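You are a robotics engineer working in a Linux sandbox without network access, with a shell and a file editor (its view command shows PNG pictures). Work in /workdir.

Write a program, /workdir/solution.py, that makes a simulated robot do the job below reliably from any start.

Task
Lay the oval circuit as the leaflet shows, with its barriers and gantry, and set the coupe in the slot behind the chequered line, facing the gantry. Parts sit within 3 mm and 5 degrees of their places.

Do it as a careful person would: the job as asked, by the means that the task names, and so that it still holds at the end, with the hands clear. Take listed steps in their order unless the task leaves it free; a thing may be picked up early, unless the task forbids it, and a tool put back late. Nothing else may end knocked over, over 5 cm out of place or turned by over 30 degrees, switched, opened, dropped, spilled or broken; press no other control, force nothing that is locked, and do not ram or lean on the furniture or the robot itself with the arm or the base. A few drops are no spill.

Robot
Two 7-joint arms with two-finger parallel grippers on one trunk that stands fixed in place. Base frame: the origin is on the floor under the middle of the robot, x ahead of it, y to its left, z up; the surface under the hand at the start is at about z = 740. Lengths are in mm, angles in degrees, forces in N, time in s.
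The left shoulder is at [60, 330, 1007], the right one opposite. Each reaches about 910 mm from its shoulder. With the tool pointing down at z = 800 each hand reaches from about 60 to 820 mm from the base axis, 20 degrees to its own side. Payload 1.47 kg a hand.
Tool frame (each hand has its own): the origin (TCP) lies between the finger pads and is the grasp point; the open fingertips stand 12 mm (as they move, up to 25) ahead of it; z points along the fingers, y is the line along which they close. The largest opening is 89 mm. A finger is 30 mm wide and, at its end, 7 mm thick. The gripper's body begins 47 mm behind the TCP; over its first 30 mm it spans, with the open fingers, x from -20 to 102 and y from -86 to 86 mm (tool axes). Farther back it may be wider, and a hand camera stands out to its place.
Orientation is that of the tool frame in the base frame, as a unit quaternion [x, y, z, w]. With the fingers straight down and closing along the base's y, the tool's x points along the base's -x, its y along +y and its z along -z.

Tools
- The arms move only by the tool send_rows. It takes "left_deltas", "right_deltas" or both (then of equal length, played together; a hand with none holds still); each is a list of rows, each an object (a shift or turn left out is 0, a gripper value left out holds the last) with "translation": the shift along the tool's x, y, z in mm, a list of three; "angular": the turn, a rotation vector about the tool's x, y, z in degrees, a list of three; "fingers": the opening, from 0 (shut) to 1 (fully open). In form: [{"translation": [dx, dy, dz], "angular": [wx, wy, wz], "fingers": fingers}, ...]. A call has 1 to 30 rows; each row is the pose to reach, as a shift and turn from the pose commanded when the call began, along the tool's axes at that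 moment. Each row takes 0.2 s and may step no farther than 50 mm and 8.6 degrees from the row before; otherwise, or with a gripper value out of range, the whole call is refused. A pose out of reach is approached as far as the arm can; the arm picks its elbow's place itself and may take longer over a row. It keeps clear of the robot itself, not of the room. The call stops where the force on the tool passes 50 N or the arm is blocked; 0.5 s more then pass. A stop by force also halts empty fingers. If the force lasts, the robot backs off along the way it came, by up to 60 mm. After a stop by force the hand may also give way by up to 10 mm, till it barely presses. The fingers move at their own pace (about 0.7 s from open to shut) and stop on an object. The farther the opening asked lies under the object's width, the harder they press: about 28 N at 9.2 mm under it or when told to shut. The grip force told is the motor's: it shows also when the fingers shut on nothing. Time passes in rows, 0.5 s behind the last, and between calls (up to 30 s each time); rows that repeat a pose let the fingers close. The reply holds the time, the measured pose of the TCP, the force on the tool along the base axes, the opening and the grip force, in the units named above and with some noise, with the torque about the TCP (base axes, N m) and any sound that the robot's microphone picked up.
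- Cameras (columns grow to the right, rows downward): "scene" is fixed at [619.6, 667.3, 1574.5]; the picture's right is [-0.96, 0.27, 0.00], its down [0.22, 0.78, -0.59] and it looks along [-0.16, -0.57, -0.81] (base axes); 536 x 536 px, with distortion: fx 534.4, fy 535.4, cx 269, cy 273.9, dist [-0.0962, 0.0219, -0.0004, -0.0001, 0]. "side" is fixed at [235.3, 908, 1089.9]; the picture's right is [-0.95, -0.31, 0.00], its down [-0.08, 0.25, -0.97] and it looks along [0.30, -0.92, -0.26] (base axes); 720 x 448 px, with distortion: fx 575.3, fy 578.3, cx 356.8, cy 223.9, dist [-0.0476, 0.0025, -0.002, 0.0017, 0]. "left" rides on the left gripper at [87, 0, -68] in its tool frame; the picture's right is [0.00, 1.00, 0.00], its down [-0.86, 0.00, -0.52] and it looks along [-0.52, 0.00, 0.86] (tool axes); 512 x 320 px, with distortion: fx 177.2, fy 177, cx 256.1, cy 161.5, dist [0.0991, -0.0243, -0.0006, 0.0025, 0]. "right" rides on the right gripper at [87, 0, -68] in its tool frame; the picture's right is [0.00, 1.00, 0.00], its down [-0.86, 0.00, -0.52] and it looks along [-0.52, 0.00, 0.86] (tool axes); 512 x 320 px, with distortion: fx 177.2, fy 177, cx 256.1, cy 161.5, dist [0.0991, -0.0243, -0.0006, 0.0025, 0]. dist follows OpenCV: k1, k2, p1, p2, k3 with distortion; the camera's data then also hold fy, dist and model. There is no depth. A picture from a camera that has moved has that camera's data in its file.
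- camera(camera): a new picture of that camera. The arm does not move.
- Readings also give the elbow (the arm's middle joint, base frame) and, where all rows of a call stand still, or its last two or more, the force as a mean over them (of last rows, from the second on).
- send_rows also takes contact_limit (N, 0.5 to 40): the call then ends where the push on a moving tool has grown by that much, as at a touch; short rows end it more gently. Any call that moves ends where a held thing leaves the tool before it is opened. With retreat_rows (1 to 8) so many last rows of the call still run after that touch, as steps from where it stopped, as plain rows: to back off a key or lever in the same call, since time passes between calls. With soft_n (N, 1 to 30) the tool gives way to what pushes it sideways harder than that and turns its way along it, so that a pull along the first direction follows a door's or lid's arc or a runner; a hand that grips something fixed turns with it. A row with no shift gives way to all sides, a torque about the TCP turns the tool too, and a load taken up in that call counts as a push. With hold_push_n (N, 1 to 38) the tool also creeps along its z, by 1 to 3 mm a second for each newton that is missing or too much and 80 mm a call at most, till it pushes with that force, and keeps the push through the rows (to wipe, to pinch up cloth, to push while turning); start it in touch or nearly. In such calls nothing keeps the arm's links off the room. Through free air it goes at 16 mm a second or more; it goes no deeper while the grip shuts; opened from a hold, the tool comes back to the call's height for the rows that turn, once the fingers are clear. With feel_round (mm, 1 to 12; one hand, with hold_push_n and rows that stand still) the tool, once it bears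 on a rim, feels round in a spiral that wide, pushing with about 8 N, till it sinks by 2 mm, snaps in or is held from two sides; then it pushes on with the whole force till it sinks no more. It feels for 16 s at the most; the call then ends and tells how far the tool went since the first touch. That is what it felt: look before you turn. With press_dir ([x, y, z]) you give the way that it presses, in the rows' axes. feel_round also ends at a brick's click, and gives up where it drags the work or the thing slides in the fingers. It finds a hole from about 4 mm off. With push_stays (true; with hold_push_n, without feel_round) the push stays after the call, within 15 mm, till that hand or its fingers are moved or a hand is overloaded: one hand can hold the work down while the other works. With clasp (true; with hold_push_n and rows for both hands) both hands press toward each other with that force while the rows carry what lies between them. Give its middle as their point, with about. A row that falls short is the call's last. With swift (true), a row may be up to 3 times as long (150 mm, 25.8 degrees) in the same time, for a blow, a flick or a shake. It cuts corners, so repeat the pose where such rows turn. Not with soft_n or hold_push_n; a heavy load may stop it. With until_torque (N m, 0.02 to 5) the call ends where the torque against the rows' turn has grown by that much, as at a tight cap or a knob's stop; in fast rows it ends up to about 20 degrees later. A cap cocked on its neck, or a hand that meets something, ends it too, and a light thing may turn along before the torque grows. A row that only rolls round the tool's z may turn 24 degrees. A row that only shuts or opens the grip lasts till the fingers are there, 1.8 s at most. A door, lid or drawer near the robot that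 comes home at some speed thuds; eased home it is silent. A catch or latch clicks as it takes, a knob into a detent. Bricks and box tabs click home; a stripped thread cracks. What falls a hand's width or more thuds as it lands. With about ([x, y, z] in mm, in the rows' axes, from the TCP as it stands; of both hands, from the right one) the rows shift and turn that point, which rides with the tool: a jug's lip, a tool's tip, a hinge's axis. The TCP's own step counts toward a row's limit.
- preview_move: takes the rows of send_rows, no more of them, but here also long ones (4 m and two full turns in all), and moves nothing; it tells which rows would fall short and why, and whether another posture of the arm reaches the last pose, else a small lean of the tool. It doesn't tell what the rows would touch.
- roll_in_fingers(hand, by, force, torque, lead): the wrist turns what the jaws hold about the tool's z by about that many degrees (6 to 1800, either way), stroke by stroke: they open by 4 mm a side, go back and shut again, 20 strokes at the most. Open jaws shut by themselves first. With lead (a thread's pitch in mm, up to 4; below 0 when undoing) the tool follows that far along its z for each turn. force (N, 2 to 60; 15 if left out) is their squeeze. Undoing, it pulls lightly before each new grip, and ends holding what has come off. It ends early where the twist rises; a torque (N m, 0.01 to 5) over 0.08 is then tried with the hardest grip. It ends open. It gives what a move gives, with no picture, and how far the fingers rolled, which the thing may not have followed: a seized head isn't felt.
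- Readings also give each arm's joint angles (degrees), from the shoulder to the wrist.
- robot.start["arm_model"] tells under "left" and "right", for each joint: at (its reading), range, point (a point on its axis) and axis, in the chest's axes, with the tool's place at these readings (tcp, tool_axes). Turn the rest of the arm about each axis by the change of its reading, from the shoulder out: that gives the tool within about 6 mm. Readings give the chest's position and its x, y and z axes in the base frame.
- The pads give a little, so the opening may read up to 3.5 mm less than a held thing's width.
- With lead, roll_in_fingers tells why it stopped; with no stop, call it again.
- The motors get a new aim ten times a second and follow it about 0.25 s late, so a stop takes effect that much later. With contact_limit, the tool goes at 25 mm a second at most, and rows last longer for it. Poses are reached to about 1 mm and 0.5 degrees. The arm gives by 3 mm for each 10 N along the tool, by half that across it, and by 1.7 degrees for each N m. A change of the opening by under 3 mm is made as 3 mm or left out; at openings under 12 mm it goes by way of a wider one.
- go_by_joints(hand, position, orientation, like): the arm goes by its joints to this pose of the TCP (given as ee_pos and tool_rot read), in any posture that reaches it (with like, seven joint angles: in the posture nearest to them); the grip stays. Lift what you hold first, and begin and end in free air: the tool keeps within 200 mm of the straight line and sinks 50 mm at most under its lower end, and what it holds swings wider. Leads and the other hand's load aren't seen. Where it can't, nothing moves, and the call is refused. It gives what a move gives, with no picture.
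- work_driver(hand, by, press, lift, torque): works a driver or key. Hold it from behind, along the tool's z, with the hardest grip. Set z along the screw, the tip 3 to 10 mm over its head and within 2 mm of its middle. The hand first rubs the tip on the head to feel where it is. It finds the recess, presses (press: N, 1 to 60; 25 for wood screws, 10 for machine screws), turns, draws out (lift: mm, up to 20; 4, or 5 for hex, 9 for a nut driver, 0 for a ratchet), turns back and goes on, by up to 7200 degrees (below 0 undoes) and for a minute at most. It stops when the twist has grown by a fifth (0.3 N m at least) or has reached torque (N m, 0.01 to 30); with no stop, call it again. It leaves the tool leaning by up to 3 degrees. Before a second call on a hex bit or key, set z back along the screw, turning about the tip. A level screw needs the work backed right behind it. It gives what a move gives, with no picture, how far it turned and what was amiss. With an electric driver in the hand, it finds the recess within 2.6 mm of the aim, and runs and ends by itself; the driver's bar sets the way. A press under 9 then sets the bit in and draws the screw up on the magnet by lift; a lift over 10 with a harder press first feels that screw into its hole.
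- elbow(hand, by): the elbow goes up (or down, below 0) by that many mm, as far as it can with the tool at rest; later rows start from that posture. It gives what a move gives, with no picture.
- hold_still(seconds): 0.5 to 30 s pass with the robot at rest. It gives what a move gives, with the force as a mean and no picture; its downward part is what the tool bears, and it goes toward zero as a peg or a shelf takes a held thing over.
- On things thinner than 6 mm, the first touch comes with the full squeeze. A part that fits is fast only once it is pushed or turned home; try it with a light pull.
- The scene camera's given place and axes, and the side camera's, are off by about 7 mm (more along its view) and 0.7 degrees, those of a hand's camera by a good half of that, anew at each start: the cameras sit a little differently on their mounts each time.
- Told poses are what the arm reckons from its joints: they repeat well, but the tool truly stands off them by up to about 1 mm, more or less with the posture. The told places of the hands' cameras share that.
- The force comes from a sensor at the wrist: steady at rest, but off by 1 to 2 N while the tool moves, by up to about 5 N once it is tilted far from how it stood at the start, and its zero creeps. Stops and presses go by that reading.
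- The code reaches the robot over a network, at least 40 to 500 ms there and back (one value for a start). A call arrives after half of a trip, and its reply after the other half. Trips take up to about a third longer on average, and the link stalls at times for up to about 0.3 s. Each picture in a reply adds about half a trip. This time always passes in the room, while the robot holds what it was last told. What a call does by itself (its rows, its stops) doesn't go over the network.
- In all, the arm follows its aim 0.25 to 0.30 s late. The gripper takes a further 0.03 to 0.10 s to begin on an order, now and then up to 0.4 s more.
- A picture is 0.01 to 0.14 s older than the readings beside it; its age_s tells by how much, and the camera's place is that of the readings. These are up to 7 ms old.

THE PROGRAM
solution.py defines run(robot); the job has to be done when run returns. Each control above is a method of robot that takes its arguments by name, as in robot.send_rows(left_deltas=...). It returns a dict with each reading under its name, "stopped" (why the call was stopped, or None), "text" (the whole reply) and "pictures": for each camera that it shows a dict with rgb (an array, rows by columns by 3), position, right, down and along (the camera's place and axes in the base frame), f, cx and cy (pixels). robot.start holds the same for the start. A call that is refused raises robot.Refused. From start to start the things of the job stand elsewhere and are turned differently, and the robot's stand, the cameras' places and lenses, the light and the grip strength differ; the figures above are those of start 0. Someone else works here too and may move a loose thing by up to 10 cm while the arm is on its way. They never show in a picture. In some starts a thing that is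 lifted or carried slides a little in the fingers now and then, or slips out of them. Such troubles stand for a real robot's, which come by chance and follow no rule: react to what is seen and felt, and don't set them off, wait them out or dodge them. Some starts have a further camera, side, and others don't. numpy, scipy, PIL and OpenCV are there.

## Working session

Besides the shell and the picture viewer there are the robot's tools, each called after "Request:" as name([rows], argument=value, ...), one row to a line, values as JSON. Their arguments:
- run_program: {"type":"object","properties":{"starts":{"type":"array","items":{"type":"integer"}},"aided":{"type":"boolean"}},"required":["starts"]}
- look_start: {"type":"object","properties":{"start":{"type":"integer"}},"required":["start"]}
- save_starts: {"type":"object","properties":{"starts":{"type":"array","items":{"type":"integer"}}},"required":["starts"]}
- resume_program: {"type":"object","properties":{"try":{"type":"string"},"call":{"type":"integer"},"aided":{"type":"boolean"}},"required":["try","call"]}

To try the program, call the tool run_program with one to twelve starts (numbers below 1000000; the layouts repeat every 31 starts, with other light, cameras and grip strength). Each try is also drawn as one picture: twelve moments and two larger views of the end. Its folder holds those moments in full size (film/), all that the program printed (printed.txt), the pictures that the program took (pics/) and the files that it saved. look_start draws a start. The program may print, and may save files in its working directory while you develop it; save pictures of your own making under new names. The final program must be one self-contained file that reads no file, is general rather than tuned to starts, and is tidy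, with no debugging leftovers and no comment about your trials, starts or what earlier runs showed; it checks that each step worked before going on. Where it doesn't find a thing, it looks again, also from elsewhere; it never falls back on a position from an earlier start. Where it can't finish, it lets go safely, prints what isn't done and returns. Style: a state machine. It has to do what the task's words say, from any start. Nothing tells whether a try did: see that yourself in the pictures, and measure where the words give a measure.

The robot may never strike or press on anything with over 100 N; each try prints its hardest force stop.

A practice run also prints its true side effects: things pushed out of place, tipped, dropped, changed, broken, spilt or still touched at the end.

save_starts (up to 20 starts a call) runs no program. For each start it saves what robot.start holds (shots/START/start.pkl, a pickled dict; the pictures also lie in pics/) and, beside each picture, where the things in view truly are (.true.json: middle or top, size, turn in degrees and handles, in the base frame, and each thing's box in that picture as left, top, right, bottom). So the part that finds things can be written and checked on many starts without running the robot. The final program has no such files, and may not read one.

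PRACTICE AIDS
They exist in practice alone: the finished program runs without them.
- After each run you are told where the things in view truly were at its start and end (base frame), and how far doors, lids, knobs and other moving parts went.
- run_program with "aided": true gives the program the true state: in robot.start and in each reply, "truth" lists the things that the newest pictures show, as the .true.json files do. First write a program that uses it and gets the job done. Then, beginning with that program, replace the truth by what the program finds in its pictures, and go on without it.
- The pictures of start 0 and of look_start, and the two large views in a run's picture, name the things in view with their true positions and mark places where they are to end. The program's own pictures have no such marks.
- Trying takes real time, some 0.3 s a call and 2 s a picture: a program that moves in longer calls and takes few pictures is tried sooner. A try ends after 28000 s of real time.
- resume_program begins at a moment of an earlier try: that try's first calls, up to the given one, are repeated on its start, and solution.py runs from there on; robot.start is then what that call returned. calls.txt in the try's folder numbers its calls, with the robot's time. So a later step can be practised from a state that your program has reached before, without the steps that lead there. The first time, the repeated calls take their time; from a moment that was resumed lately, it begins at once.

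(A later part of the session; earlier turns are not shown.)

```bash
cd /workdir && cat src/f_arm.py src/g_planning.py
```

```text
# ---------------------------------------------------------------- the arms

FULL_OPENING = 89.0
DOWN = frame(pitch=180)


def fingertip(opening):
    """How far the fingertips stand ahead of the TCP: the fingers swing forward as they shut."""
    return 12 + np.sqrt(55 ** 2 - (opening / 2 - 9) ** 2) - np.sqrt(55 ** 2 - (FULL_OPENING / 2 - 9) ** 2)


def hide_fingers(view, mount, opening, margin):
    """Marks the hand's own fingers in its camera's view as unusable."""
    inner, tip = opening / 2, fingertip(opening)
    pad = [(x, y, z) for x in (-15, 15) for y in (inner, inner + 7) for z in (tip, tip - 42)]
    bracket = [(x, y, z) for x in (-9, 9) for y in (inner + 5, inner + 13.5) for z in (tip - 6, tip - 42)]
    link = [(x, y, z) for x in (-18, 18) for y, z in ((inner + 2, tip - 40), (inner + 17, tip - 38), (inner + 42, tip - 62),
                                                       (inner + 42, -75), (0, -75))]
    body = [(x, y, -47) for x in (-20, 40) for y in (0, 60)]
    mask = np.zeros(view.usable.shape, np.uint8)
    for points, side in itertools.product((pad, bracket, link, body), (1, -1)):
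        pixels = project(view.lens, apply(inverse(mount), np.array(points) * [1, side, 1]))
        fill(mask, cv2.convexHull(np.float32(pixels))[:, 0], 1)
    view.usable &= cv2.dilate(mask, np.ones((2 * margin + 1,) * 2, np.uint8)) == 0


class Linkage:
    """One arm's kinematics, in the base frame."""

    def __init__(self, start, name):
        model = start["arm_model"][name]
        chest = rigid(np.array(start["chest axes"]).T, start["chest position"])
        self.zero, self.limits = np.array(model["at"]), np.array(model["range"])
        self.points = apply(chest, model["point"])
        axes = np.array(model["axis"]) @ chest[:3, :3].T
        self.axes = axes / np.linalg.norm(axes, axis=1)[:, None]
        self.tool = chest @ rigid(Rotation.from_matrix(np.array(model["tool_axes"]).T).as_matrix(), model["tcp"])

    def forward(self, joints):
        """The tool's pose, and a point on and the direction of each joint's axis."""
        turns = Rotation.from_rotvec(self.axes * (joints - self.zero)[:, None], degrees=True).as_matrix()
        rotation, shift, points, axes = np.eye(3), np.zeros(3), [], []
        for turn, point, axis in zip(turns, self.points, self.axes):
            points.append(rotation @ point + shift)
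            axes.append(rotation @ axis)
            rotation = rotation @ turn
            shift = points[-1] - rotation @ point
        return rigid(rotation, shift) @ self.tool, np.array(points), np.array(axes)

    def solve(self, pose, joints, moving=slice(None), steps=12):
        """Joint angles near the given ones that reach a pose, or None."""
        joints = np.array(joints, float)
        for _ in range(steps):
            tool, points, axes = self.forward(joints)
            error = np.r_[(pose[:3, 3] - tool[:3, 3]) / 300, Rotation.from_matrix(pose[:3, :3] @ tool[:3, :3].T).as_rotvec()]
            if abs(error).max() < 2e-3:
                return joints
            jacobian = np.vstack([np.cross(axes, tool[:3, 3] - points).T / 300, axes.T])[:, moving]
            step = jacobian.T @ np.linalg.solve(jacobian @ jacobian.T + 1e-3 * np.eye(6), error)
            joints[moving] += np.degrees(step) * min(1, 0.5 / abs(step).max())
        return None

    def upright(self, pose):
        """The posture for a pose with the elbow straight up, or None."""
        out = pose[:2, 3] - self.points[0, :2]
        joints = np.array([np.degrees(np.arctan2(out[1], out[0])) * self.axes[0, 2], 25, 0, 105, 0, 50, 0])
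        tool, _, axes = self.forward(joints)
        joints[6] = wrap(yaw_of(pose) - yaw_of(tool)) * np.sign(axes[6, 2])
        joints = self.solve(pose, joints, [0, 1, 3, 4, 5, 6], 25)
        if joints is not None:
            joints[6] = wrap(joints[6])
        return joints

    def slack(self, joints):
        """The degrees left before the nearest joint limit."""
        return min((joints - self.limits[:, 0]).min(), (self.limits[:, 1] - joints).min())


class Slipped(Exception):
    """The part in an arm's fingers has left them."""


def rows_between(start, end, pace):
    step = step_between(start, end)
    count = int(max(np.linalg.norm(step[:3]) / pace, np.linalg.norm(step[3:]) / 7)) + 1
    return [start @ nudge(step * (i + 1) / count) for i in range(count)]


class Arm:
    """Moves one arm and takes its camera's pictures. Its poses are in the mat's frame."""

    def __init__(self, robot, name):
        self.robot, self.name = robot, name
        self.side = 1 if name == "left" else -1
        self.linkage = Linkage(robot.start, name)
        self.note(robot.start)
        self.aim = self.told
        self.told_mount = inverse(self.told) @ View(robot.start["pictures"][name]).told
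        self.mount = self.told_mount
        self.mat = NOMINAL_MAT
        self.drift = np.zeros(6)
        self.calibrated = False
        self.empty_opening = None
        self.rows = []

    def note(self, reply):
        name = self.name
        self.told = rigid(Rotation.from_quat(reply[name + "_tool_rot"]).as_matrix(), reply[name + "_ee_pos"])
        self.joints = np.array(reply[name + "_joint angles"])
        self.opening, self.force = reply[name + "_opening"], np.array(reply[name + "_force"])
        self.stopped = reply.get("stopped")

    def on_mat(self, pose):
        pose = inverse(self.mat) @ pose
        return rigid(nudge(self.drift)[:3, :3] @ pose[:3, :3], pose[:3, 3] + self.drift[:3])

    def in_base(self, pose):
        return self.mat @ rigid(nudge(-self.drift)[:3, :3] @ pose[:3, :3], pose[:3, 3] - self.drift[:3])

    @property
    def pose(self):
        return self.on_mat(self.told)

    @property
    def loaded(self):
        return self.empty_opening is not None

    def keep_aim(self, aim):
        """Keeps track of the commanded pose, from which rows count; the arm stands near it unless it was halted."""
        miss = step_between(aim, self.told)
        usual = np.repeat([0.7, 0.3], 3)
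        halted = self.stopped or (abs(miss) > 3 * usual).any()
        self.aim = self.told if halted else aim @ nudge(miss - np.clip(miss, -usual, usual))

    def send(self, poses, opening=None, **options):
        """Plays one row for each pose."""
        aims, rows = [self.in_base(pose) for pose in poses], []
        for aim in aims:
            step = step_between(self.aim, aim)
            rows.append({"translation": step[:3].tolist(), "angular": step[3:].tolist()})
            if opening is not None:
                rows[-1]["fingers"] = float(np.clip(opening / FULL_OPENING, 0, 1))
        self.note(self.robot.send_rows(**{self.name + "_deltas": rows}, **options))
        self.keep_aim(aims[-1])
        if self.loaded and self.opening < self.empty_opening + 1.5:
            self.empty_opening = None
            raise Slipped

    def move(self, *poses, pace=30.0, **options):
        """Goes straight from pose to pose; tells whether it got to the last."""
        legs = zip((self.on_mat(self.aim),) + poses, poses)
        return self.follow([row for start, end in legs for row in rows_between(start, end, pace)], **options)

    def follow(self, path, **options):
        """Goes through poses that lie one row apart; tells whether it got to the last."""
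        self.rows = [self.pose] + path
        for first in range(0, len(path), 26):
            part = path[first:first + 26]
            self.send(part, **options)
            distance, angle = gap_between(self.pose, part[-1])
            if self.stopped or distance > 5 or angle > 2:
                return False
        return True

    def lower(self, by, **options):
        return self.move(raised(self.on_mat(self.aim), -by), **options)

    def settle(self, pose, point=(0, 0, 0), **options):
        """Goes to a pose, and steps sideways till a point of the tool is as near to its place as the arm's steps allow."""
        self.move(pose, **options)
        for _ in range(2):
            miss = (apply(pose, point) - apply(self.pose, point))[:2]
            if self.stopped or np.linalg.norm(miss) < 0.6:
                break
            self.move(frame(*miss * 0.75) @ self.on_mat(self.aim), **options)

    def grip(self, width):
        """Shuts the fingers hard on a part; tells whether they stopped at about its width."""
        asked = max(width - 12, 0)
        self.send([self.on_mat(self.aim)], asked)
        if max(width - 5, 2) < self.opening < width + 3:
            self.empty_opening = asked
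        return self.loaded

    def open(self, opening):
        self.empty_opening = None
        self.send([self.on_mat(self.aim)], opening)

    def last_stretch(self):
        """Poses, a little apart, that the hand went through just before it came to rest."""
        here = self.pose
        now = int(np.argmin([sum(gap_between(here, row)) for row in self.rows]))
        return [here] + rows_between(here, self.rows[max(now - 2, 0)], 8)

    def travel(self, pose):
        """Goes by the joints to a pose in free air, elbow up; tells whether it got there."""
        target = self.in_base(pose)
        joints = self.linkage.upright(target)
        if joints is None:
            return False
        try:
            self.note(self.robot.go_by_joints(hand=self.name, position=target[:3, 3].tolist(), like=joints.tolist(),
                                              orientation=Rotation.from_matrix(target[:3, :3]).as_quat().tolist()))
        except self.robot.Refused:
            return False
        self.keep_aim(target)
        return not self.stopped and gap_between(self.pose, pose)[0] < 8

    def picture(self):
        view = View(self.robot.camera(camera=self.name)["pictures"][self.name])
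        hide_fingers(view, self.mount, self.opening, 2 if self.calibrated else 12)
        balance(view)
        view.arm, view.pose = self, inverse(self.mat) @ self.told @ self.mount
        return view

    def calibration_picture(self, arms, views):
        """Takes a picture and, if the grid shows in it, calibrates with it and the earlier views; returns it in a list."""
        view = self.picture()
        shift = np.eye(4) if views else find_mat([view], np.eye(4), 45, [0])
        if shift is None:
            return []
        view.pose = inverse(shift) @ view.pose
        view.doubt = locate_camera(view, (8.0, 1.5), (14, 8, 4, 2, 1.5, 1.5))
        if view.doubt == np.inf:
            return []
        calibrate(arms, views + [view])
        return [view]

    def look(self):
        """Takes a picture, and learns from the mat's grid in it where the hand truly is."""
        view = self.picture()
        locate_camera(view, (1.0, 0.25), (4, 2, 1.5))
        reckoned, seen = inverse(self.mat) @ self.told, view.pose @ inverse(self.mount)
        turn = Rotation.from_matrix(seen[:3, :3] @ reckoned[:3, :3].T).as_rotvec(degrees=True)
        self.drift = np.r_[seen[:3, 3] - reckoned[:3, 3], turn]
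        return view


def calibrate(arms, views):
    """Finds where the mat lies and how the hands' cameras truly sit, from views located on its grid."""
    views = [view for view in views if view.doubt < 1.5]
    guess = arms[0].mat

    def unpack(values):
        fixes = {arm: nudge(values[3 + 6 * i:9 + 6 * i]) for i, arm in enumerate(arms)}
        return guess @ frame(values[0], values[1], yaw=values[2]), fixes

    def errors(values):
        mat, fixes = unpack(values)
        misses = [step_between(mat @ view.pose, view.told @ fixes[view.arm]) / np.repeat([0.7, 0.2], 3) for view in views]
        return np.concatenate(misses + [values[:3] / 50, values[3:] / np.tile(np.repeat([4, 0.5], 3), len(arms))])

    mat, fixes = unpack(least_squares(errors, np.zeros(3 + 6 * len(arms)), loss="soft_l1", f_scale=2).x)
    for arm in arms:
        arm.mat, arm.mount, arm.drift = mat, arm.told_mount @ fixes[arm], np.zeros(6)
        arm.calibrated = sum(view.arm is arm for view in views) >= 3



# ---------------------------------------------------------------- planning a carry

Grip = namedtuple("Grip", "tool entry width effort")
Place = namedtuple("Place", "name model pose")
Plan = namedtuple("Plan", "arm part grip opening target place")

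TRANSIT_HEIGHT = 135.0
LONGEST_REACH = 712.0
WRIST_TO_TCP = 247.0


def grips_at(site, width, leans, effort=0.0, bite=0.0):
    """The tool poses on a part for either way round and each lean.

    The fingertips go past the site by the bite; with no bite, their lower corner stays level with it.
    """
    grips = []
    for turn, lean in itertools.product((0, 180), sorted({sign * lean for lean in leans for sign in (1, -1)})):
        tip = frame(pitch=lean) if bite else frame(-0.25 * lean, 0, 15 * np.sin(np.radians(abs(lean))), pitch=lean)
        tool = site @ frame(yaw=turn) @ tip @ DOWN @ frame(z=bite - fingertip(width))
        grips.append(Grip(tool, tool, width, effort + (min(abs(lean), 36) / 12) ** 2))
    return grips


def slanted(grips, site, rolls):
    """Grips that meet a light, thin wall at a slant, for more reach; it tips over to the pads as they shut."""
    return [grip._replace(entry=site @ frame(roll=roll) @ inverse(site) @ grip.tool, effort=grip.effort + 3 + (roll / 12) ** 2)
            for grip, roll in itertools.product(grips, rolls)]


GRIPS = {
    CURVE: [grip for angle in (0, 12, -12) for grip in
            grips_at(along_arc(CURVE_RADIUS, angle, 2) @ frame(0, 1), 57.8, (0, 10, 20), abs(angle) / 6)],
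    SHORT: [grip for x in (0, 12, -12) for grip in grips_at(frame(x, 0, 2), 55.8, (0, 10, 20), abs(x) / 6)],
    BARRIER: ([grip for angle in (0, 6, -6) for grip in
               grips_at(along_arc(BARRIER_RADIUS, angle, 3) @ frame(0, 0.5), 3.4, (0, 10, 20, 30), abs(angle) / 3)]
              + slanted(grips_at(frame(0, 0.5, 6), 3.4, (0, 12)), frame(0, 0.5, 8), (-22, -13, 13, 22))),
    GANTRY: grips_at(frame(z=48.3), 56.5, (0, 10, 20, 35), 0, 14) + grips_at(frame(z=48.3, yaw=90), 12.8, (0, 10, 20), 4, 8),
    COUPE: grips_at(frame(-2, 0, 7), 32.6, (0, 8, 16)),
}
TOPPLED_GRIPS = {
    BARRIER: (grips_at(frame(0, 5, 8, roll=90), 16, (0, 15))
              + [grip for x in (34, -34) for grip in grips_at(frame(x, 2.5, 8, roll=-90), 16, (0, 15))]),
    GANTRY: grips_at(frame(4, 0, 47, pitch=-90), 56.5, (35, 45, 55)),
    COUPE: [grip for side in (1, -1) for grip in grips_at(frame(0, 13 * side, 13, roll=90 * side) @ frame(yaw=90), 70, (45,))],
}


def circuit_places(terminal):
    """Where the parts go, in the leaflet's order."""
    bends = [("far right", 1, 135), ("far left", -1, -135), ("near right", 1, 45), ("near left", -1, -45)]
    bends = [(name, terminal @ frame(side * SHORT_LENGTH, -CURVE_RADIUS, yaw=yaw)) for name, side, yaw in bends]
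    return ([Place(name + " curve", CURVE, centre @ frame(0, -CURVE_RADIUS)) for name, centre in bends]
            + [Place(name + " short straight", SHORT, terminal @ frame(side * SHORT_LENGTH / 2, -2 * CURVE_RADIUS))
               for name, side in (("right", 1), ("left", -1))]
            + [Place(name + " barrier", BARRIER, centre @ frame(0, -BARRIER_RADIUS, TRACK_HEIGHT)) for name, centre in bends]
            + [Place("gantry", GANTRY, terminal @ frame(GANTRY_PEGS[0], 0, TRACK_HEIGHT)),
               Place("coupe", COUPE, terminal @ frame(COUPE_PLACE, 0, TRACK_HEIGHT))])


def alike(model, pose):
    """The poses in which a part looks the same as in this one."""
    return [pose, pose @ frame(yaw=180)] if model in (SHORT, GANTRY) else [pose]


def set_down_pose(part, spot):
    """How a part is let go in a spot: level, or, for a toppled barrier, tipped far enough up to fall on its feet."""
    if part.model is not BARRIER or not part.toppled:
        return spot
    tipped = spot @ frame(roll=36 if part.pose[2, 1] > 0 else -42)
    return raised(tipped, 5 - apply(tipped, BARRIER.corners)[:, 2].min())


def hand_boxes(width, opening):
    """Low and high corners of boxes round the hand's +y half while its fingers go between these openings."""
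    outer, tip = opening / 2, fingertip(width)
    return np.array([[(-15, width / 2, tip - 42), (15, outer + 7, tip)],
                     [(-8.5, width / 2, tip - 42), (8.5, outer + 13, tip - 7)],
                     [(-18, 0, -47), (18, outer + 20, tip - 38)],
                     [(-20, 0, -80), (45, max(outer + 41, 60), -47)],
                     [(45, 0, -110), (102, 45, -47)],
                     [(-45, 0, -200), (45, 60, -100)]])


@functools.cache
def hand_points(width, opening):
    grids = [np.stack(np.meshgrid(*np.linspace(low, high, 4).T), -1).reshape(-1, 3) for low, high in hand_boxes(width, opening)]
    return np.vstack(grids + [grid * [1, -1, 1] for grid in grids])


def load_points(model, hold, width):
    """Points of the hand and of what it holds, in the tool's axes."""
    return np.vstack([apply(hold, model.cloud[::9]), apply(hold, model.corners), hand_points(width, width)])


def reach_cost(arm, tool):
    tool = arm.in_base(tool)
    stretch = np.linalg.norm(apply(tool, [0, 0, -WRIST_TO_TCP]) - arm.linkage.points[0])
    if stretch > LONGEST_REACH or arm.side * tool[1, 3] < -130 or tilt_of(tool @ DOWN) > 62:
        return np.inf
    return (max(stretch - 560, 0) / 110) ** 2 + max(stretch - 690, 0) / 8


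def overhead(tool):
    """The pose at transit height from which the hand goes down to a tool pose."""
    tool = tool @ frame(z=-40)
    return raised(tool, max(TRANSIT_HEIGHT - tool[2, 3], 10))


def distance_between(first, second):
    """The level distance between two clouds."""
    return cKDTree(first[:, :2]).query(second[::2, :2])[0].min()


class Surroundings:
    """What a hand and its load have to keep clear of: the other parts, the mat, the table and the leaflet."""

    CELL, CORNER = 4, np.array([-450, -750])

    def __init__(self, parts, leaflet):
        self.points, self.leaflet = np.vstack([part.cloud for part in parts]), leaflet
        self.relief = np.full((230, 375), TRACK_HEIGHT, np.float32)
        np.maximum.at(self.relief, self.cells(self.points), self.points[:, 2])
        self.relief = cv2.dilate(self.relief, np.ones((7, 7)))

    def cells(self, points):
        return tuple(np.clip((points[:, :2] - self.CORNER) // self.CELL, 0, np.array(self.relief.shape) - 1).astype(int).T)

    def leaflet_room(self, points):
        """How far points stay from the space that the leaflet may take up."""
        x, y, z = points.T
        ahead = (LEAFLET_FOOT - x) * np.sin(LEAFLET_SLOPE) + (z + MAT_THICKNESS) * np.cos(LEAFLET_SLOPE)
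        return np.max([ahead, self.leaflet[0] - y, y - self.leaflet[1]], 0).min()

    def hand_room(self, tool, width, opening):
        """The hand's distance from what is nearest; 0 where it would touch the mat or the table."""
        corners = apply(tool, hand_points(width, opening))
        floor = np.where((abs(corners[:, :2]) < MAT_HALF).all(1), 0, -MAT_THICKNESS)
        room = min(self.leaflet_room(corners) + 5, 10.0 * (corners[:, 2] > floor - 0.5).all())
        near = np.hypot(*(self.points[:, :2] - tool[:2, 3]).T) < 125 + 2 * tilt_of(tool @ DOWN)
        points = apply(inverse(tool), self.points[near])
        points[:, 1] = abs(points[:, 1])
        for low, high in hand_boxes(width, opening):
            room = np.linalg.norm(points - np.clip(points, low, high), axis=1).min(initial=room)
        return room

    def best_opening(self, tool, width, gaps):
        """The cost of and the opening for putting the hand in a place; the cost is infinite where it does not fit."""
        choices = []
        for gap in gaps:
            room = self.hand_room(tool, width, width + 2 * gap)
            choices.append((np.inf if room < 0.8 else max(0, 5 - room) + (max(gaps) - gap) / 4, width + 2 * gap))
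        return min(choices)

    def carry_path(self, start, end, turn, bow, load):
        """Tool poses that lift a load and take it low over the parts to above the end, bowed toward the robot."""
        rest = Rotation.from_matrix(start[:3, :3].T @ frame(yaw=-turn)[:3, :3] @ end[:3, :3]).as_rotvec(degrees=True)
        way = end[:3, 3] - start[:3, 3]
        count = int(max((np.linalg.norm(way) + 2 * bow) / 26, (abs(turn) + np.linalg.norm(rest)) / 5.5)) + 3
        poses = []
        for share in np.linspace(0, 1, 3 * count + 1):
            eased = share - 0.07 * np.sin(2 * np.pi * share)
            rotation = (frame(yaw=turn * eased) @ start @ nudge(np.r_[0, 0, 0, rest * eased]))[:3, :3]
            poses.append(rigid(rotation, start[:3, 3] + way * eased - [bow * np.sin(np.pi * share) ** 2, 0, 0]))
        loads = [apply(pose, load) for pose in poses]
        needs = np.array([pose[2, 3] + max((self.relief[self.cells(points)] - points[:, 2]).max(), 1) + 13
                          for pose, points in zip(poses, loads)])
        apart = abs(np.arange(len(poses))[::3, None] - np.arange(len(poses)))
        heights = (needs - 4 * np.maximum(apart - 3, 0)).max(1)
        lift = heights[0] - start[2, 3]
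        return ([raised(start, by) for by in np.linspace(0, lift, int(lift / 10) + 2)[1:-1]]
                + [raised(pose, height - pose[2, 3]) for pose, height in zip(poses[::3], heights)])

    def passable(self, arm, joints, path, load):
        """Whether an arm can follow a path from these joint angles, clear of the leaflet and of the wall on its right."""
        for pose in path:
            joints = arm.linkage.solve(arm.in_base(pose), joints)
            if joints is None or arm.linkage.slack(joints) < 6 or self.leaflet_room(apply(pose, load)) < -5:
                return False
            elbow = arm.linkage.forward(joints)[1][3]
            if apply(inverse(arm.mat), elbow)[1] < -480 and elbow[1] < arm.linkage.points[0, 1] - 40:
                return False
        return True

    def route(self, arm, joints, start, end, load):
        """The lowest carry path that the arm can follow, turning either way round; None if there is none."""
        change = end[:3, :3] @ start[:3, :3].T
        short = np.degrees(np.arctan2(change[1, 0] - change[0, 1], change[0, 0] + change[1, 1]))
        middle = (start[0, 3] + end[0, 3]) / 2
        least = np.clip(middle - 30, 0, np.linalg.norm(end[:2, 3] - start[:2, 3]) / 5)
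        bows = [least] + [least + more for more in (45, 90) if middle - least - more > -90]
        for turn in (short, short - np.copysign(360, short)):
            paths = [self.carry_path(start, end, turn, bow, load) for bow in bows]
            for path in sorted(paths, key=lambda path: sum(pose[2, 3] - min(start[2, 3], end[2, 3]) for pose in path))[:2]:
                if self.passable(arm, joints, path + [end], load):
                    return path
        return None


class Planner:
    """Chooses the next part to carry, the hand and grip for it, and free spots."""

    def __init__(self, arms, parts, leaflet, penalty):
        self.arms, self.parts, self.leaflet, self.penalty = arms, parts, leaflet, penalty

    def around(self, part):
        return Surroundings([other for other in self.parts if other is not part], self.leaflet)

    def options(self, part, targets, place, around):
        """The ways to take a part to one of the targets that leave room for the hand, each with its cost."""
        options = []
        for grip in TOPPLED_GRIPS.get(part.model, []) if part.toppled else GRIPS[part.model]:
            start = part.pose @ grip.entry
            reaches = [(reach_cost(arm, start) + reach_cost(arm, target @ grip.tool), arm, target)
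                       for arm in self.arms for target in targets]
            reaches = [entry for entry in reaches if entry[0] < np.inf]
            cost, opening = around.best_opening(start, grip.width, (9, 4)) if reaches else (np.inf, None)
            for reach, arm, target in reaches if cost < np.inf else []:
                plan, end = Plan(arm, part, grip, opening, target, place), target @ grip.tool
                total = (cost + reach + grip.effort + (tilt_of(start @ DOWN) / 20) ** 2 + self.penalty(plan)
                         + around.best_opening(end, grip.width, (2.5,))[0] / 3
                         + abs(wrap(yaw_of(end) - yaw_of(start))) / 200 + np.linalg.norm(end[:2, 3] - start[:2, 3]) / 400)
                options.append((total, plan))
        return options

    @staticmethod
    def workable(plan, around):
        """Whether the arm's joints allow all of a plan."""
        arm, start = plan.arm, plan.part.pose @ plan.grip.entry
        joints = arm.linkage.upright(arm.in_base(overhead(start)))
        if joints is None or arm.linkage.slack(joints) < 7:
            return False
        joints = arm.linkage.solve(arm.in_base(start), joints)
        load = load_points(plan.part.model, inverse(plan.grip.tool), plan.grip.width)
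        return joints is not None and around.route(arm, joints, start, plan.target @ plan.grip.tool, load) is not None

    def cheapest(self, part, targets, place, around, dearest=np.inf):
        """The cost of the cheapest workable plan that takes a part to one of the targets, and that plan."""
        for cost, plan in sorted(self.options(part, targets, place, around), key=lambda option: option[0])[:16]:
            if cost < dearest and self.workable(plan, around):
                return cost, plan
        return np.inf, None

    @staticmethod
    def free_spots(part, taken):
        """Poses on the mat, well clear of the taken points, in which a part may be set down."""
        taken, spots = cKDTree(np.vstack(taken)[:, :2]), []
        for x, y, yaw in itertools.product(range(-125, 126, 25), range(-375, 376, 25), range(0, 360, 45)):
            pose = frame(x, y, 0, yaw)
            points = apply(pose, part.model.cloud[::23])[:, :2]
            beside_stand = (points[:, 0] > 35) & (points[:, 1] < -305)
            if (abs(points) < MAT_HALF - 8).all() and not beside_stand.any() and taken.query(points, distance_upper_bound=28)[0].min() > 27:
                spots.append(pose)
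        return spots

    def aside(self, part, reserved, place=None):
        """The cost of and a plan for setting a part down in a free spot; given a place, one from which it can go on there."""
        around, aim = self.around(part), (place.pose if place else part.pose)[:2, 3]

        def awkwardness(spot):
            reach = sorted(min(reach_cost(arm, spot @ frame(z=30) @ DOWN), 9) for arm in self.arms)
            return reach[0] + (reach[1] if place else 0) + np.linalg.norm(spot[:2, 3] - aim) / 200

        spots = sorted(self.free_spots(part, [around.points] + reserved), key=awkwardness)
        best = np.inf, None
        for spot in spots[:16] + spots[16::max(len(spots) // 40, 1)]:
            cost, plan = self.cheapest(part, [set_down_pose(part, spot)], None, around, best[0])
            if plan and place:
                cost += self.cheapest(Part(part.model, spot), alike(part.model, place.pose), place, around)[0]
            if cost < best[0]:
                best = cost, plan
            if best[0] < (7 if place else 4):
                break
        return best

    def next_carry(self, place, reserved):
        """The next carry toward filling a place: straight there, by way of a free spot, or of a part that is in the way."""
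        loose = [part for part in self.parts if part.place is None]
        suitable = [part for part in loose if part.model is place.model]
        site = apply(place.pose, place.model.cloud)
        in_the_way = [part for part in loose if supports(part, [other for other in self.parts if other.place])
                      or distance_between(site, part.cloud) < 7]
        if len(in_the_way) == 1 and in_the_way[0] in suitable:
            suitable, in_the_way = in_the_way, []
        if not in_the_way:
            choices = [(np.inf, None)]
            for part in suitable:
                cost, plan = self.cheapest(part, alike(part.model, place.pose), place, self.around(part))
                choices.append((cost - 1.5 * (distance_between(np.vstack(reserved), part.cloud) < 20), plan))
            for part in suitable if min(cost for cost, _ in choices) > 12 else []:
                cost, plan = self.aside(part, [], place)
                choices.append((cost + 5, plan))
            plan = min(choices, key=lambda choice: choice[0])[1]
            if plan:
                return plan
            crowded = np.vstack([site] + [part.cloud for part in suitable])
            gaps = {part: distance_between(crowded, part.cloud) for part in loose if part not in suitable}
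            in_the_way = sorted((part for part in gaps if gaps[part] < 45), key=gaps.get)
        for part in in_the_way:
            plan = self.aside(part, reserved + [other.cloud for other in suitable if other is not part])[1]
            if plan:
                return plan
        return None

    def way_aside(self, arm, part, hold, width, reserved):
        """A free spot for a part that is already in the hand; None if the arm can reach none."""
        around, load, here = self.around(part), load_points(part.model, hold, width), arm.pose @ hold
        spots = self.free_spots(part, [around.points] + reserved)
        spots.sort(key=lambda spot: np.dot(gap_between(here, spot), (1, 0.7)))
        for spot in spots[:200]:
            end = spot @ inverse(hold)
            if (reach_cost(arm, end) + around.best_opening(end, width, (4,))[0] < np.inf
                    and around.route(arm, arm.joints, arm.pose, end, load)):
                return spot
        return None
```

```bash
cd /workdir && cat src/a_geometry.py src/b_models.py src/c_vision.py
```

```text
import copy
import functools
import itertools
from collections import namedtuple

import cv2
import numpy as np
from scipy.ndimage import gaussian_filter1d, map_coordinates
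from scipy.optimize import least_squares
from scipy.spatial import ConvexHull, cKDTree
from scipy.spatial.transform import Rotation


# ---------------------------------------------------------------- poses (4 x 4, mm and degrees)

def rigid(rotation, shift):
    pose = np.eye(4)
    pose[:3, :3], pose[:3, 3] = rotation, shift
    return pose


def frame(x=0.0, y=0.0, z=0.0, yaw=0.0, pitch=0.0, roll=0.0):
    return rigid(Rotation.from_euler("ZYX", [yaw, pitch, roll], degrees=True).as_matrix(), [x, y, z])


def inverse(pose):
    return rigid(pose[:3, :3].T, -pose[:3, :3].T @ pose[:3, 3])


def apply(pose, points):
    return np.asarray(points) @ pose[:3, :3].T + pose[:3, 3]


def nudge(step):
    """The pose made of a shift and a rotation vector."""
    return rigid(Rotation.from_rotvec(step[3:], degrees=True).as_matrix(), step[:3])


def step_between(first, second):
    """The shift and rotation vector from one pose to another, in the first one's axes."""
    change = inverse(first) @ second
    return np.r_[change[:3, 3], Rotation.from_matrix(change[:3, :3]).as_rotvec(degrees=True)]


def gap_between(first, second):
    """Distance and angle between two poses."""
    step = step_between(first, second)
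    return np.linalg.norm(step[:3]), np.linalg.norm(step[3:])


def yaw_of(pose):
    return np.degrees(np.arctan2(pose[1, 0], pose[0, 0]))


def tilt_of(pose):
    return np.degrees(np.arccos(np.clip(pose[2, 2], -1, 1)))


def wrap(angle):
    return (angle + 180) % 360 - 180


def raised(pose, by):
    return rigid(pose[:3, :3], pose[:3, 3] + [0, 0, by])


def levelled(pose, z):
    return frame(pose[0, 3], pose[1, 3], z, yaw_of(pose))


# ---------------------------------------------------------------- the set's parts
# Each part's frame lies in the middle of its underside; the fingers close along its y.

Solid = namedtuple("Solid", "points faces normals offsets caps")

DARK, SLOT, WHITE, RAIL, RED, YELLOW, ORANGE, BLACK, TEAL = range(9)
PALETTE = np.float32([[78, 80, 86], [25, 27, 29], [215, 212, 205], [170, 165, 155], [165, 60, 55],
                      [175, 145, 40], [185, 92, 40], [40, 38, 36], [55, 105, 118]])
MAT_COLOUR = np.float32([88, 150, 100])

TRACK_HEIGHT = 10.0
HALF_WIDTH = 27.9
CURVE_RADIUS = 85.0
SHORT_LENGTH = 65.0
BARRIER_RADIUS = 113.4
BARRIER_HOLE = (37.1, 11.45)
GANTRY_PEGS = (46.0, 23.5)
COUPE_PLACE = -12.8


def prism(outline, bottom, top):
    """An upright solid on a counter-clockwise outline."""
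    outline = np.array(outline, float)
    count = len(outline)
    points = np.vstack([np.c_[outline, np.full(count, z)] for z in (bottom, top)])
    edges = np.roll(outline, -1, 0) - outline
    normals = np.c_[edges[:, 1], -edges[:, 0], np.zeros(count)] / np.hypot(*edges.T)[:, None]
    normals = np.vstack([normals, [0, 0, -1], [0, 0, 1]])
    faces = [[i, (i + 1) % count, (i + 1) % count + count, i + count] for i in range(count)]
    faces += [list(range(count)), list(range(count, 2 * count))]
    offsets = np.array([normal @ points[face[0]] for normal, face in zip(normals, faces)])
    return Solid(points, faces, normals, offsets, 2)


def hull(points):
    shape = ConvexHull(np.array(points, float))
    return Solid(shape.points, list(shape.simplices), shape.equations[:, :3], -shape.equations[:, 3], 0)


def box(x, y, z):
    (x0, x1), (y0, y1) = sorted(x), sorted(y)
    return prism([(x0, y0), (x1, y0), (x1, y1), (x0, y1)], *sorted(z))


def arc(radius, first, last, count, centre):
    """Points on a circle round (0, centre); the angles count from the lowest point."""
    angles = np.radians(np.linspace(first, last, count))
    return list(zip(radius * np.sin(angles), centre - radius * np.cos(angles)))


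def along_arc(radius, angle, z):
    return frame(0, radius, z, angle) @ frame(0, -radius)


def disc(x, y, radius):
    return [(x + radius * np.cos(a), y + radius * np.sin(a)) for a in np.arange(10) * np.pi / 5]


def peg(x, y):
    return prism(disc(x, y, 1.9), TRACK_HEIGHT, TRACK_HEIGHT + 7.5)


def track_solids(ends, right_edge=(), left_edge=()):
    """A piece of track; each end's frame points outward and has a dovetail tab and a socket."""
    end = [(-0.3, -HALF_WIDTH), (-0.3, 13.5), (-7.6, 11.3), (-7.6, 23.7), (-0.3, 21.5), (-0.3, HALF_WIDTH)]
    tab = [(0, -21, 0), (0, -14, 0), (7, -23, 0), (7, -12, 0), (0, -21, 7), (0, -14, 7), (7, -23, 7), (7, -12, 7),
           (0, -19.5, 9.8), (0, -15.5, 9.8), (5, -20.5, 9.8), (5, -14.5, 9.8)]
    front, back = (list(apply(pose, np.c_[end, np.zeros(len(end))])[:, :2]) for pose in ends)
    outline = front + list(left_edge) + back + list(right_edge)
    return [prism(outline, 0, TRACK_HEIGHT)] + [hull(apply(pose, tab)) for pose in ends]


def paint_track(across, z, normal):
    paint = np.full(len(z), DARK, np.uint8)
    top = (normal[:, 2] > 0.99) & (abs(z - TRACK_HEIGHT) < 0.1)
    across = abs(across)
    paint[top & (across < 1.55)] = SLOT
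    paint[top & (abs(across - 7.4) < 0.47)] = RAIL
    paint[top & (abs(across - 26.3) < 0.82)] = WHITE
    paint[abs(normal[:, 2]) < 0.1] = BLACK
    return paint, top


def paint_short(x, y, z, normal):
    return paint_track(y, z, normal)[0]


def paint_curve(x, y, z, normal):
    radius = np.hypot(x, CURVE_RADIUS - y)
    paint, top = paint_track(radius - CURVE_RADIUS, z, normal)
    block = np.rint(np.degrees(np.arctan2(x, CURVE_RADIUS - y)) / 6.8)
    kerb = top & (radius > 59.5) & (radius < 65) & (abs(block) < 5)
    paint[kerb] = np.where(block[kerb] % 2, WHITE, RED)
    return paint


def paint_terminal(x, y, z, normal):
    paint, top = paint_track(y, z, normal)
    chequer = top & (abs(x - 29) < 4) & (abs(abs(y) - 16.8) < 8)
    light = (((abs(y) - 8.8) // 4 + (y > 0) + (x > 29)) % 2) == 0
    paint[chequer] = np.where(light[chequer], WHITE, SLOT)
    paint[(y > HALF_WIDTH - 0.2) & (abs(x + 10) < 40.2)] = TEAL
    return paint


def paint_barrier(x, y, z, normal):
    paint = np.full(len(z), WHITE, np.uint8)
    wall = (abs(np.hypot(x, BARRIER_RADIUS - y) - BARRIER_RADIUS) < 1.4) & (abs(normal[:, 1]) > 0.8)
    paint[wall & (abs(abs(z - 9.1) - 3) < 1.5)] = RED
    paint[(abs(normal[:, 2]) > 0.9) & (np.hypot(abs(x) - BARRIER_HOLE[0], y - BARRIER_HOLE[1]) < 2.3)] = BLACK
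    return paint


def paint_gantry(x, y, z, normal):
    paint = np.full(len(z), YELLOW, np.uint8)
    panel = (abs(normal[:, 0]) > 0.9) & (abs(y) < 19) & (abs(z - 47.9) < 4.9)
    paint[panel] = BLACK
    paint[(abs(x) > 5.95) & (z > 41)] = RED
    paint[(normal[:, 2] < -0.9) & (np.hypot(x, abs(y) - GANTRY_PEGS[1]) < 2.3)] = BLACK
    return paint


def paint_coupe(x, y, z, normal):
    paint = np.full(len(z), ORANGE, np.uint8)
    y, upper = abs(y), normal[:, 2] > 0.5
    paint[upper & (abs(y - 2.05) < 1.3) & (x < 34.3)] = BLACK
    paint[upper & (y < 7.7) & ((abs(x + 19.05) < 3.75) | (abs(x - 0.5) < 3))] = BLACK
    paint[upper & (y < 3.3) & (abs(x + 8) < 3.4)] = WHITE
    paint[upper & (y < 1.4) & (abs(x + 8) < 2.1)] = DARK
    paint[(y > 8) & (y < 10.2) & (abs(x + 11) < 10) & (abs(z - 15.3) < 1.5) & ~upper] = BLACK
    wheel = np.minimum(np.hypot(x + 20.3, z - 5.7) / 5.7, np.hypot(x - 18.7, z - 5.2) / 5.2)
    paint[(y > 11) & (wheel < 1.03)] = BLACK
    paint[(y > 14) & (wheel < 0.6)] = DARK
    paint[normal[:, 2] < -0.95] = BLACK
    return paint


def mirrored(points):
    return [(x, side * y, z) for x, y, z in points for side in (1, -1)]


def coupe_solids():
    sections = [(-35, 11.5, 4, 10.8), (-31, 13.5, 3.3, 12.6), (-21, 16.3, 3, 14), (13, 16.3, 3, 13.3),
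                (25, 15, 3, 12.1), (31, 12.5, 3.3, 10.2), (35, 7.5, 4, 7.6)]
    body = [point for x, half, low, high in sections
            for point in ((x, half - 1, low), (x, half, low + 1.5), (x, half, high - 2.5), (x, half - 2.8, high))]
    cabin = [(-31, 9, 12.6), (-22.8, 8.2, 15.6), (-15.3, 8.2, 18.4), (-9, 8.2, 19.6), (-2.5, 8.2, 18.9),
             (3.5, 9.5, 13.3), (-15, 10.3, 13), (-2, 10.3, 13)]
    wheels = [hull([(x, side * y, z) for x, z in disc(axle, radius, radius) for y in (11.5, 16.3)])
              for axle, radius in ((-20.3, 5.7), (18.7, 5.2)) for side in (1, -1)]
    return [hull(mirrored(body)), hull(mirrored(cabin))] + wheels


def barrier_solids():
    wall = (arc(BARRIER_RADIUS + 1.2, -24, 24, 17, BARRIER_RADIUS) + arc(BARRIER_RADIUS - 1.2, 24, -24, 17, BARRIER_RADIUS))
    x, y = BARRIER_HOLE
    return [prism(wall, 0, 16)] + [box((side * x - 4.5, side * x + 4.5), (y - 4.6, y + 4.6), (0, 14)) for side in (1, -1)]


def gantry_solids():
    solids = [box((-5.85, 5.85), (-28.25, 28.25), (40.7, 55.9))]
    solids += [hull([(x, y, z) for y, z in disc(lamp, 47.9, 2.6) for x in (-6.4, 6.4)]) for lamp in (-13.5, -4.5, 4.5, 13.5)]
    for y in (GANTRY_PEGS[1], -GANTRY_PEGS[1]):
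        solids += [box((-3.8, 3.8), (y - 3.4, y + 3.4), (9.8, 40.7)), box((-9.7, 9.7), (y - 4.4, y + 4.4), (0, 9.8))]
    return solids


def surface_points(solid, spacing=2.5):
    """Points along a solid's edges and, for a prism, over its top."""
    points = []
    for face in solid.faces:
        for first, second in zip(solid.points[face], np.roll(solid.points[face], 1, 0)):
            points.append(np.linspace(first, second, int(np.linalg.norm(second - first) / spacing) + 2))
    if solid.caps:
        top = solid.points[solid.faces[-1]]
        outline = np.float32(top[:, :2])
        points += [[(x, y, top[0, 2])] for x in np.arange(*np.sort(top[:, 0])[[0, -1]], 2 * spacing)
                   for y in np.arange(*np.sort(top[:, 1])[[0, -1]], 2 * spacing) if cv2.pointPolygonTest(outline, (x, y), False) > 0]
    points = np.vstack(points)
    return points[np.unique(np.rint(points / spacing * 1.5), axis=0, return_index=True)[1]]


class Model:
    """A part's shape and paint."""

    def __init__(self, name, solids, paint, ends=()):
        self.name, self.solids, self.paint, self.ends = name, solids, paint, ends
        self.corners = np.vstack([solid.points for solid in solids])
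        self.normals = np.vstack([solid.normals for solid in solids]).astype(np.float32)
        self.cloud = np.vstack([surface_points(solid) for solid in solids])
        self.middle = (self.corners.min(0) + self.corners.max(0)) / 2


def straight_ends(length):
    return frame(length / 2), frame(-length / 2, yaw=180)


CURVE_ENDS = tuple(frame(0, CURVE_RADIUS, yaw=45 * side) @ frame(0, -CURVE_RADIUS, yaw=90 - 90 * side) for side in (1, -1))
CURVE = Model("curve", track_solids(CURVE_ENDS, arc(CURVE_RADIUS + HALF_WIDTH, -45, 45, 25, CURVE_RADIUS)[1:-1],
                                    arc(CURVE_RADIUS - HALF_WIDTH, 45, -45, 19, CURVE_RADIUS)[1:-1])
              + [peg(*point) for point in arc(108.5, -20, 20, 2, CURVE_RADIUS)], paint_curve, CURVE_ENDS)
SHORT = Model("short straight", track_solids(straight_ends(SHORT_LENGTH)), paint_short, straight_ends(SHORT_LENGTH))
TERMINAL = Model("terminal track", track_solids(straight_ends(2 * SHORT_LENGTH)) + [box((-49.3, 29.3), (HALF_WIDTH, 61.3), (0, 23.7))]
                 + [peg(GANTRY_PEGS[0], side * GANTRY_PEGS[1]) for side in (1, -1)], paint_terminal, straight_ends(2 * SHORT_LENGTH))
BARRIER = Model("barrier", barrier_solids(), paint_barrier)
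GANTRY = Model("gantry", gantry_solids(), paint_gantry)
COUPE = Model("coupe", coupe_solids(), paint_coupe)


# ---------------------------------------------------------------- pictures

def blur(image, sigma):
    return cv2.GaussianBlur(image, (0, 0), sigma, borderType=cv2.BORDER_REPLICATE).reshape(image.shape)


def project(lens, points):
    """Pixels of points given in the camera's axes; lens is (fx, fy, cx, cy)."""
    return points[..., :2] / np.maximum(points[..., 2:], 1e-3) * lens[:2] + lens[2:]


def fill(image, pixels, value):
    cv2.fillPoly(image, [np.rint(np.clip(pixels, -3e4, 3e4) * 16).astype(np.int32)], value, shift=4)


class View:
    """A picture freed of distortion, and the pose of its camera."""

    def __init__(self, picture):
        self.lens = np.array([picture["f"], picture.get("fy", picture["f"]), picture["cx"], picture["cy"]], float)
        fx, fy, cx, cy = self.lens
        matrix = np.array([[fx, 0, cx], [0, fy, cy], [0, 0, 1]])
        height, width = picture["rgb"].shape[:2]
        u, v = cv2.initUndistortRectifyMap(matrix, np.array(picture.get("dist", [0] * 5), float), None, matrix,
                                           (width, height), cv2.CV_32F)
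        self.image = cv2.remap(np.float32(picture["rgb"]), u, v, cv2.INTER_CUBIC, borderMode=cv2.BORDER_REPLICATE)
        self.usable = (u > 1) & (u < width - 2) & (v > 1) & (v < height - 2)
        axes = Rotation.from_matrix(np.array([picture["right"], picture["down"], picture["along"]]).T)
        self.told = rigid(axes.as_matrix(), picture["position"])
        self.pose = self.told

    def pixels(self, points):
        return project(self.lens, apply(inverse(self.pose), points))

    def without(self, parts, margin=1):
        """This view with the pixels that show the given parts marked as unusable."""
        mask = np.zeros(self.usable.shape, np.uint8)
        for part in parts:
            for solid in part.model.solids:
                points = apply(inverse(self.pose) @ part.pose, solid.points)
                if points[:, 2].min() > 5:
                    pixels = project(self.lens, points)
                    for face in solid.faces:
                        fill(mask, pixels[face], 1)
        view = copy.copy(self)
        view.usable = self.usable & (cv2.dilate(mask, np.ones((2 * margin + 1,) * 2, np.uint8)) == 0)
        return view


def render(model, pose, lens, shape):
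    """Rows, columns, covered shares, points (in the part's axes) and normals of the pixels that show a part."""
    nearness, faces, first = np.zeros(shape, np.float32), np.zeros(shape, np.int32), 0
    for solid in model.solids:
        points = apply(pose, solid.points)
        pixels = project(lens, points)
        low = np.maximum(np.floor(pixels.min(0)), 0).astype(int)
        high = np.minimum(np.ceil(pixels.max(0)) + 1, shape[::-1]).astype(int)
        if (high > low).all():
            normals = solid.normals @ pose[:3, :3].T
            offsets = solid.offsets + normals @ pose[:3, 3]
            sides = len(offsets) - solid.caps
            reach = np.linalg.norm(points, axis=1)
            order = sorted(np.flatnonzero(offsets < -0.5), key=lambda i: (i >= sides, -reach[solid.faces[i]].mean()))
            index = np.zeros((high - low)[::-1], np.int32)
            for i in order:
                fill(index, pixels[solid.faces[i]] - low, int(i) + 1)
            rows, cols = np.nonzero(index)
            index = index[rows, cols] - 1
            rows, cols = rows + low[1], cols + low[0]
            plane = (normals / np.minimum(offsets, -0.5)[:, None])[index]
            near = plane[:, 0] * (cols - lens[2]) / lens[0] + plane[:, 1] * (rows - lens[3]) / lens[1] + plane[:, 2]
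            near = np.clip(near, 1 / points[:, 2].max(), 1 / points[:, 2].min())
            front = near > nearness[rows, cols]
            nearness[rows[front], cols[front]] = near[front]
            faces[rows[front], cols[front]] = index[front] + first
        first += len(solid.offsets)
    rows, cols = np.nonzero(nearness)
    inner = cv2.erode(np.uint8(nearness > 0), cv2.getStructuringElement(cv2.MORPH_CROSS, (3, 3)))
    rays = np.c_[(cols - lens[2]) / lens[0], (rows - lens[3]) / lens[1], np.ones(len(rows))]
    points = apply(inverse(pose), rays / nearness[rows, cols][:, None])
    return rows, cols, 0.5 + 0.5 * inner[rows, cols], points, model.normals[faces[rows, cols]]


Comparison = namedtuple("Comparison", "hessian gradient match seen")


def compare(model, pose, view, softness, show=None):
    """Draws a part into a view; tells how well that matches and which move of the part would match better."""
    pose = inverse(view.pose) @ pose
    corners = apply(pose, model.corners)
    if corners[:, 2].min() < 15:
        return None
    pixels, margin = project(view.lens, corners), 6 + 3 * softness
    low = np.maximum(pixels.min(0) - margin, 0).astype(int)
    high = np.minimum(pixels.max(0) + margin + 1, view.usable.shape[::-1]).astype(int)
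    if (high - low < 12).any():
        return None
    window = slice(low[1], high[1]), slice(low[0], high[0])
    image, usable = view.image[window], view.usable[window]
    height, width = usable.shape
    fine = 2 if softness else 3 if height * width > 12000 else 5
    lens = np.r_[view.lens[:2] * fine, (view.lens[2:] - low + 0.5) * fine - 0.5]
    rows, cols, share, points, normals = render(model, pose, lens, (height * fine, width * fine))
    cells = rows // fine * width + cols // fine

    def layer(weights):
        return np.bincount(cells, weights * share, height * width).reshape(height, width).astype(np.float32) / fine ** 2

    cover = layer(1)
    seen = float(cover[usable].sum())
    if seen < 25:
        return None
    paint = model.paint(*points.T, normals)
    paints = np.unique(paint)
    brightness = PALETTE.mean(1)[paint] / 100
    shades = list(normals.T) + [normals[:, 2] * (points[:, 2] / model.corners[:, 2].max() - 1)]
    layers = np.dstack([layer(paint == p) for p in paints] + [layer(brightness * shade) for shade in shades])
    sharpness = np.hypot(0.6, softness)
    layers, alpha = blur(layers, sharpness), blur(cover, sharpness)[..., None]

    outside = np.float32(usable & (blur(cover, 1 + 0.7 * softness) < 0.04))[..., None]
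    spread = 2 + softness
    ground = ((blur(image * outside, spread) + 0.01 * blur(image * outside, 3 * spread) + 1e-5 * MAT_COLOUR)
              / (blur(outside, spread) + 0.01 * blur(outside, 3 * spread) + 1e-5))
    mask = np.float32(usable)[..., None]
    if softness:
        image = blur(image * mask, softness) / (blur(mask, softness) + 1e-6)
    used = usable & (blur(cover, 1.2 + softness) > 0.03)
    mask = np.float32(used)[..., None]
    norm = blur(mask, 3 + 2 * softness)[used] + 1e-6

    def detail(stack):
        return stack[used] - 0.9 * blur(stack * mask, 3 + 2 * softness)[used] / norm

    usual = np.vstack([PALETTE[paints], np.zeros((4, 3))])
    design, wanted = detail(layers), detail(image - (1 - alpha) * ground)
    weights = np.ones(len(design))
    stiffness = (0.3 + 3 * softness) * np.eye(len(usual))
    for _ in range(3):
        weighted = design.T * weights
        colours = np.linalg.solve(weighted @ design + stiffness, weighted @ wanted + stiffness @ usual)
        error = wanted - design @ colours
        size = np.linalg.norm(error, axis=1)
        noise = max(np.median(size), 4.0)
        weights = 1 / (1 + (size / (3.5 * noise)) ** 2)

    drawn = layers @ np.float32(colours)
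    slope = [np.gradient(drawn, axis=axis) - ground * np.gradient(alpha, axis=axis) for axis in (1, 0)]
    place = blur(np.dstack([layer(c) for c in points.T] + [cover]), sharpness + 0.6)
    place = place[..., :3] / (place[..., 3:] + 1e-9)
    x, y, z = np.moveaxis(np.float32(apply(pose, place)), 2, 0)[..., None]
    along = [slope[0] * view.lens[0] / z, slope[1] * view.lens[1] / z]
    shift = np.float32(np.stack(along + [-(along[0] * x + along[1] * y) / z], -1) @ pose[:3, :3])
    turn = np.cross(place[:, :, None], shift) * np.float32(np.pi / 180)
    jacobian = -detail(np.concatenate([shift, turn], -1).reshape(height, width, 18)).reshape(-1, 6)
    weighted = jacobian.T * np.repeat(weights, 3) / (3 * noise) ** 2

    actual = detail(image - ground)
    match = 1 - (error ** 2).sum() / ((actual ** 2).sum() + 1e-6)
    if show is not None: show.append((image, drawn + (1 - alpha) * ground, used, error, dict(zip(paints, colours))))  # dev
    return Comparison(weighted @ jacobian, weighted @ error.ravel(), match, seen)


Fit = namedtuple("Fit", "pose match seen")
FLAT = np.array([20, 20, 0.01, 0.01, 0.01, 30])
LYING = np.array([20, 20, 20, 2, 2, 2])
FREE = np.array([20, 20, 6, 10, 10, 30])


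def fit(model, pose, views, freedom, stages=(2, 1, 0), start=None):
    """Moves a part from an expected pose till its drawing matches the views.

    freedom tells how far off that pose may be, along and about each of the part's axes.
    """
    expected, prior = pose, np.diag(1 / np.square(freedom))
    pose = pose if start is None else start
    for softness in stages:
        for _ in range(6):
            results = [r for r in (compare(model, pose, view, softness) for view in views) if r]
            if not results:
                return Fit(pose, 0.0, 0.0)
            step = np.linalg.solve(prior + sum(r.hessian for r in results),
                                   sum(r.gradient for r in results) - prior @ step_between(expected, pose))
            step /= max(1.0, abs(step).max() / 4)
            pose = pose @ nudge(step)
            if abs(step).max() < 0.03 + 0.2 * softness:
                break
    seen = sum(r.seen for r in results)
    return Fit(pose, sum(r.match * r.seen for r in results) / seen, seen)
```

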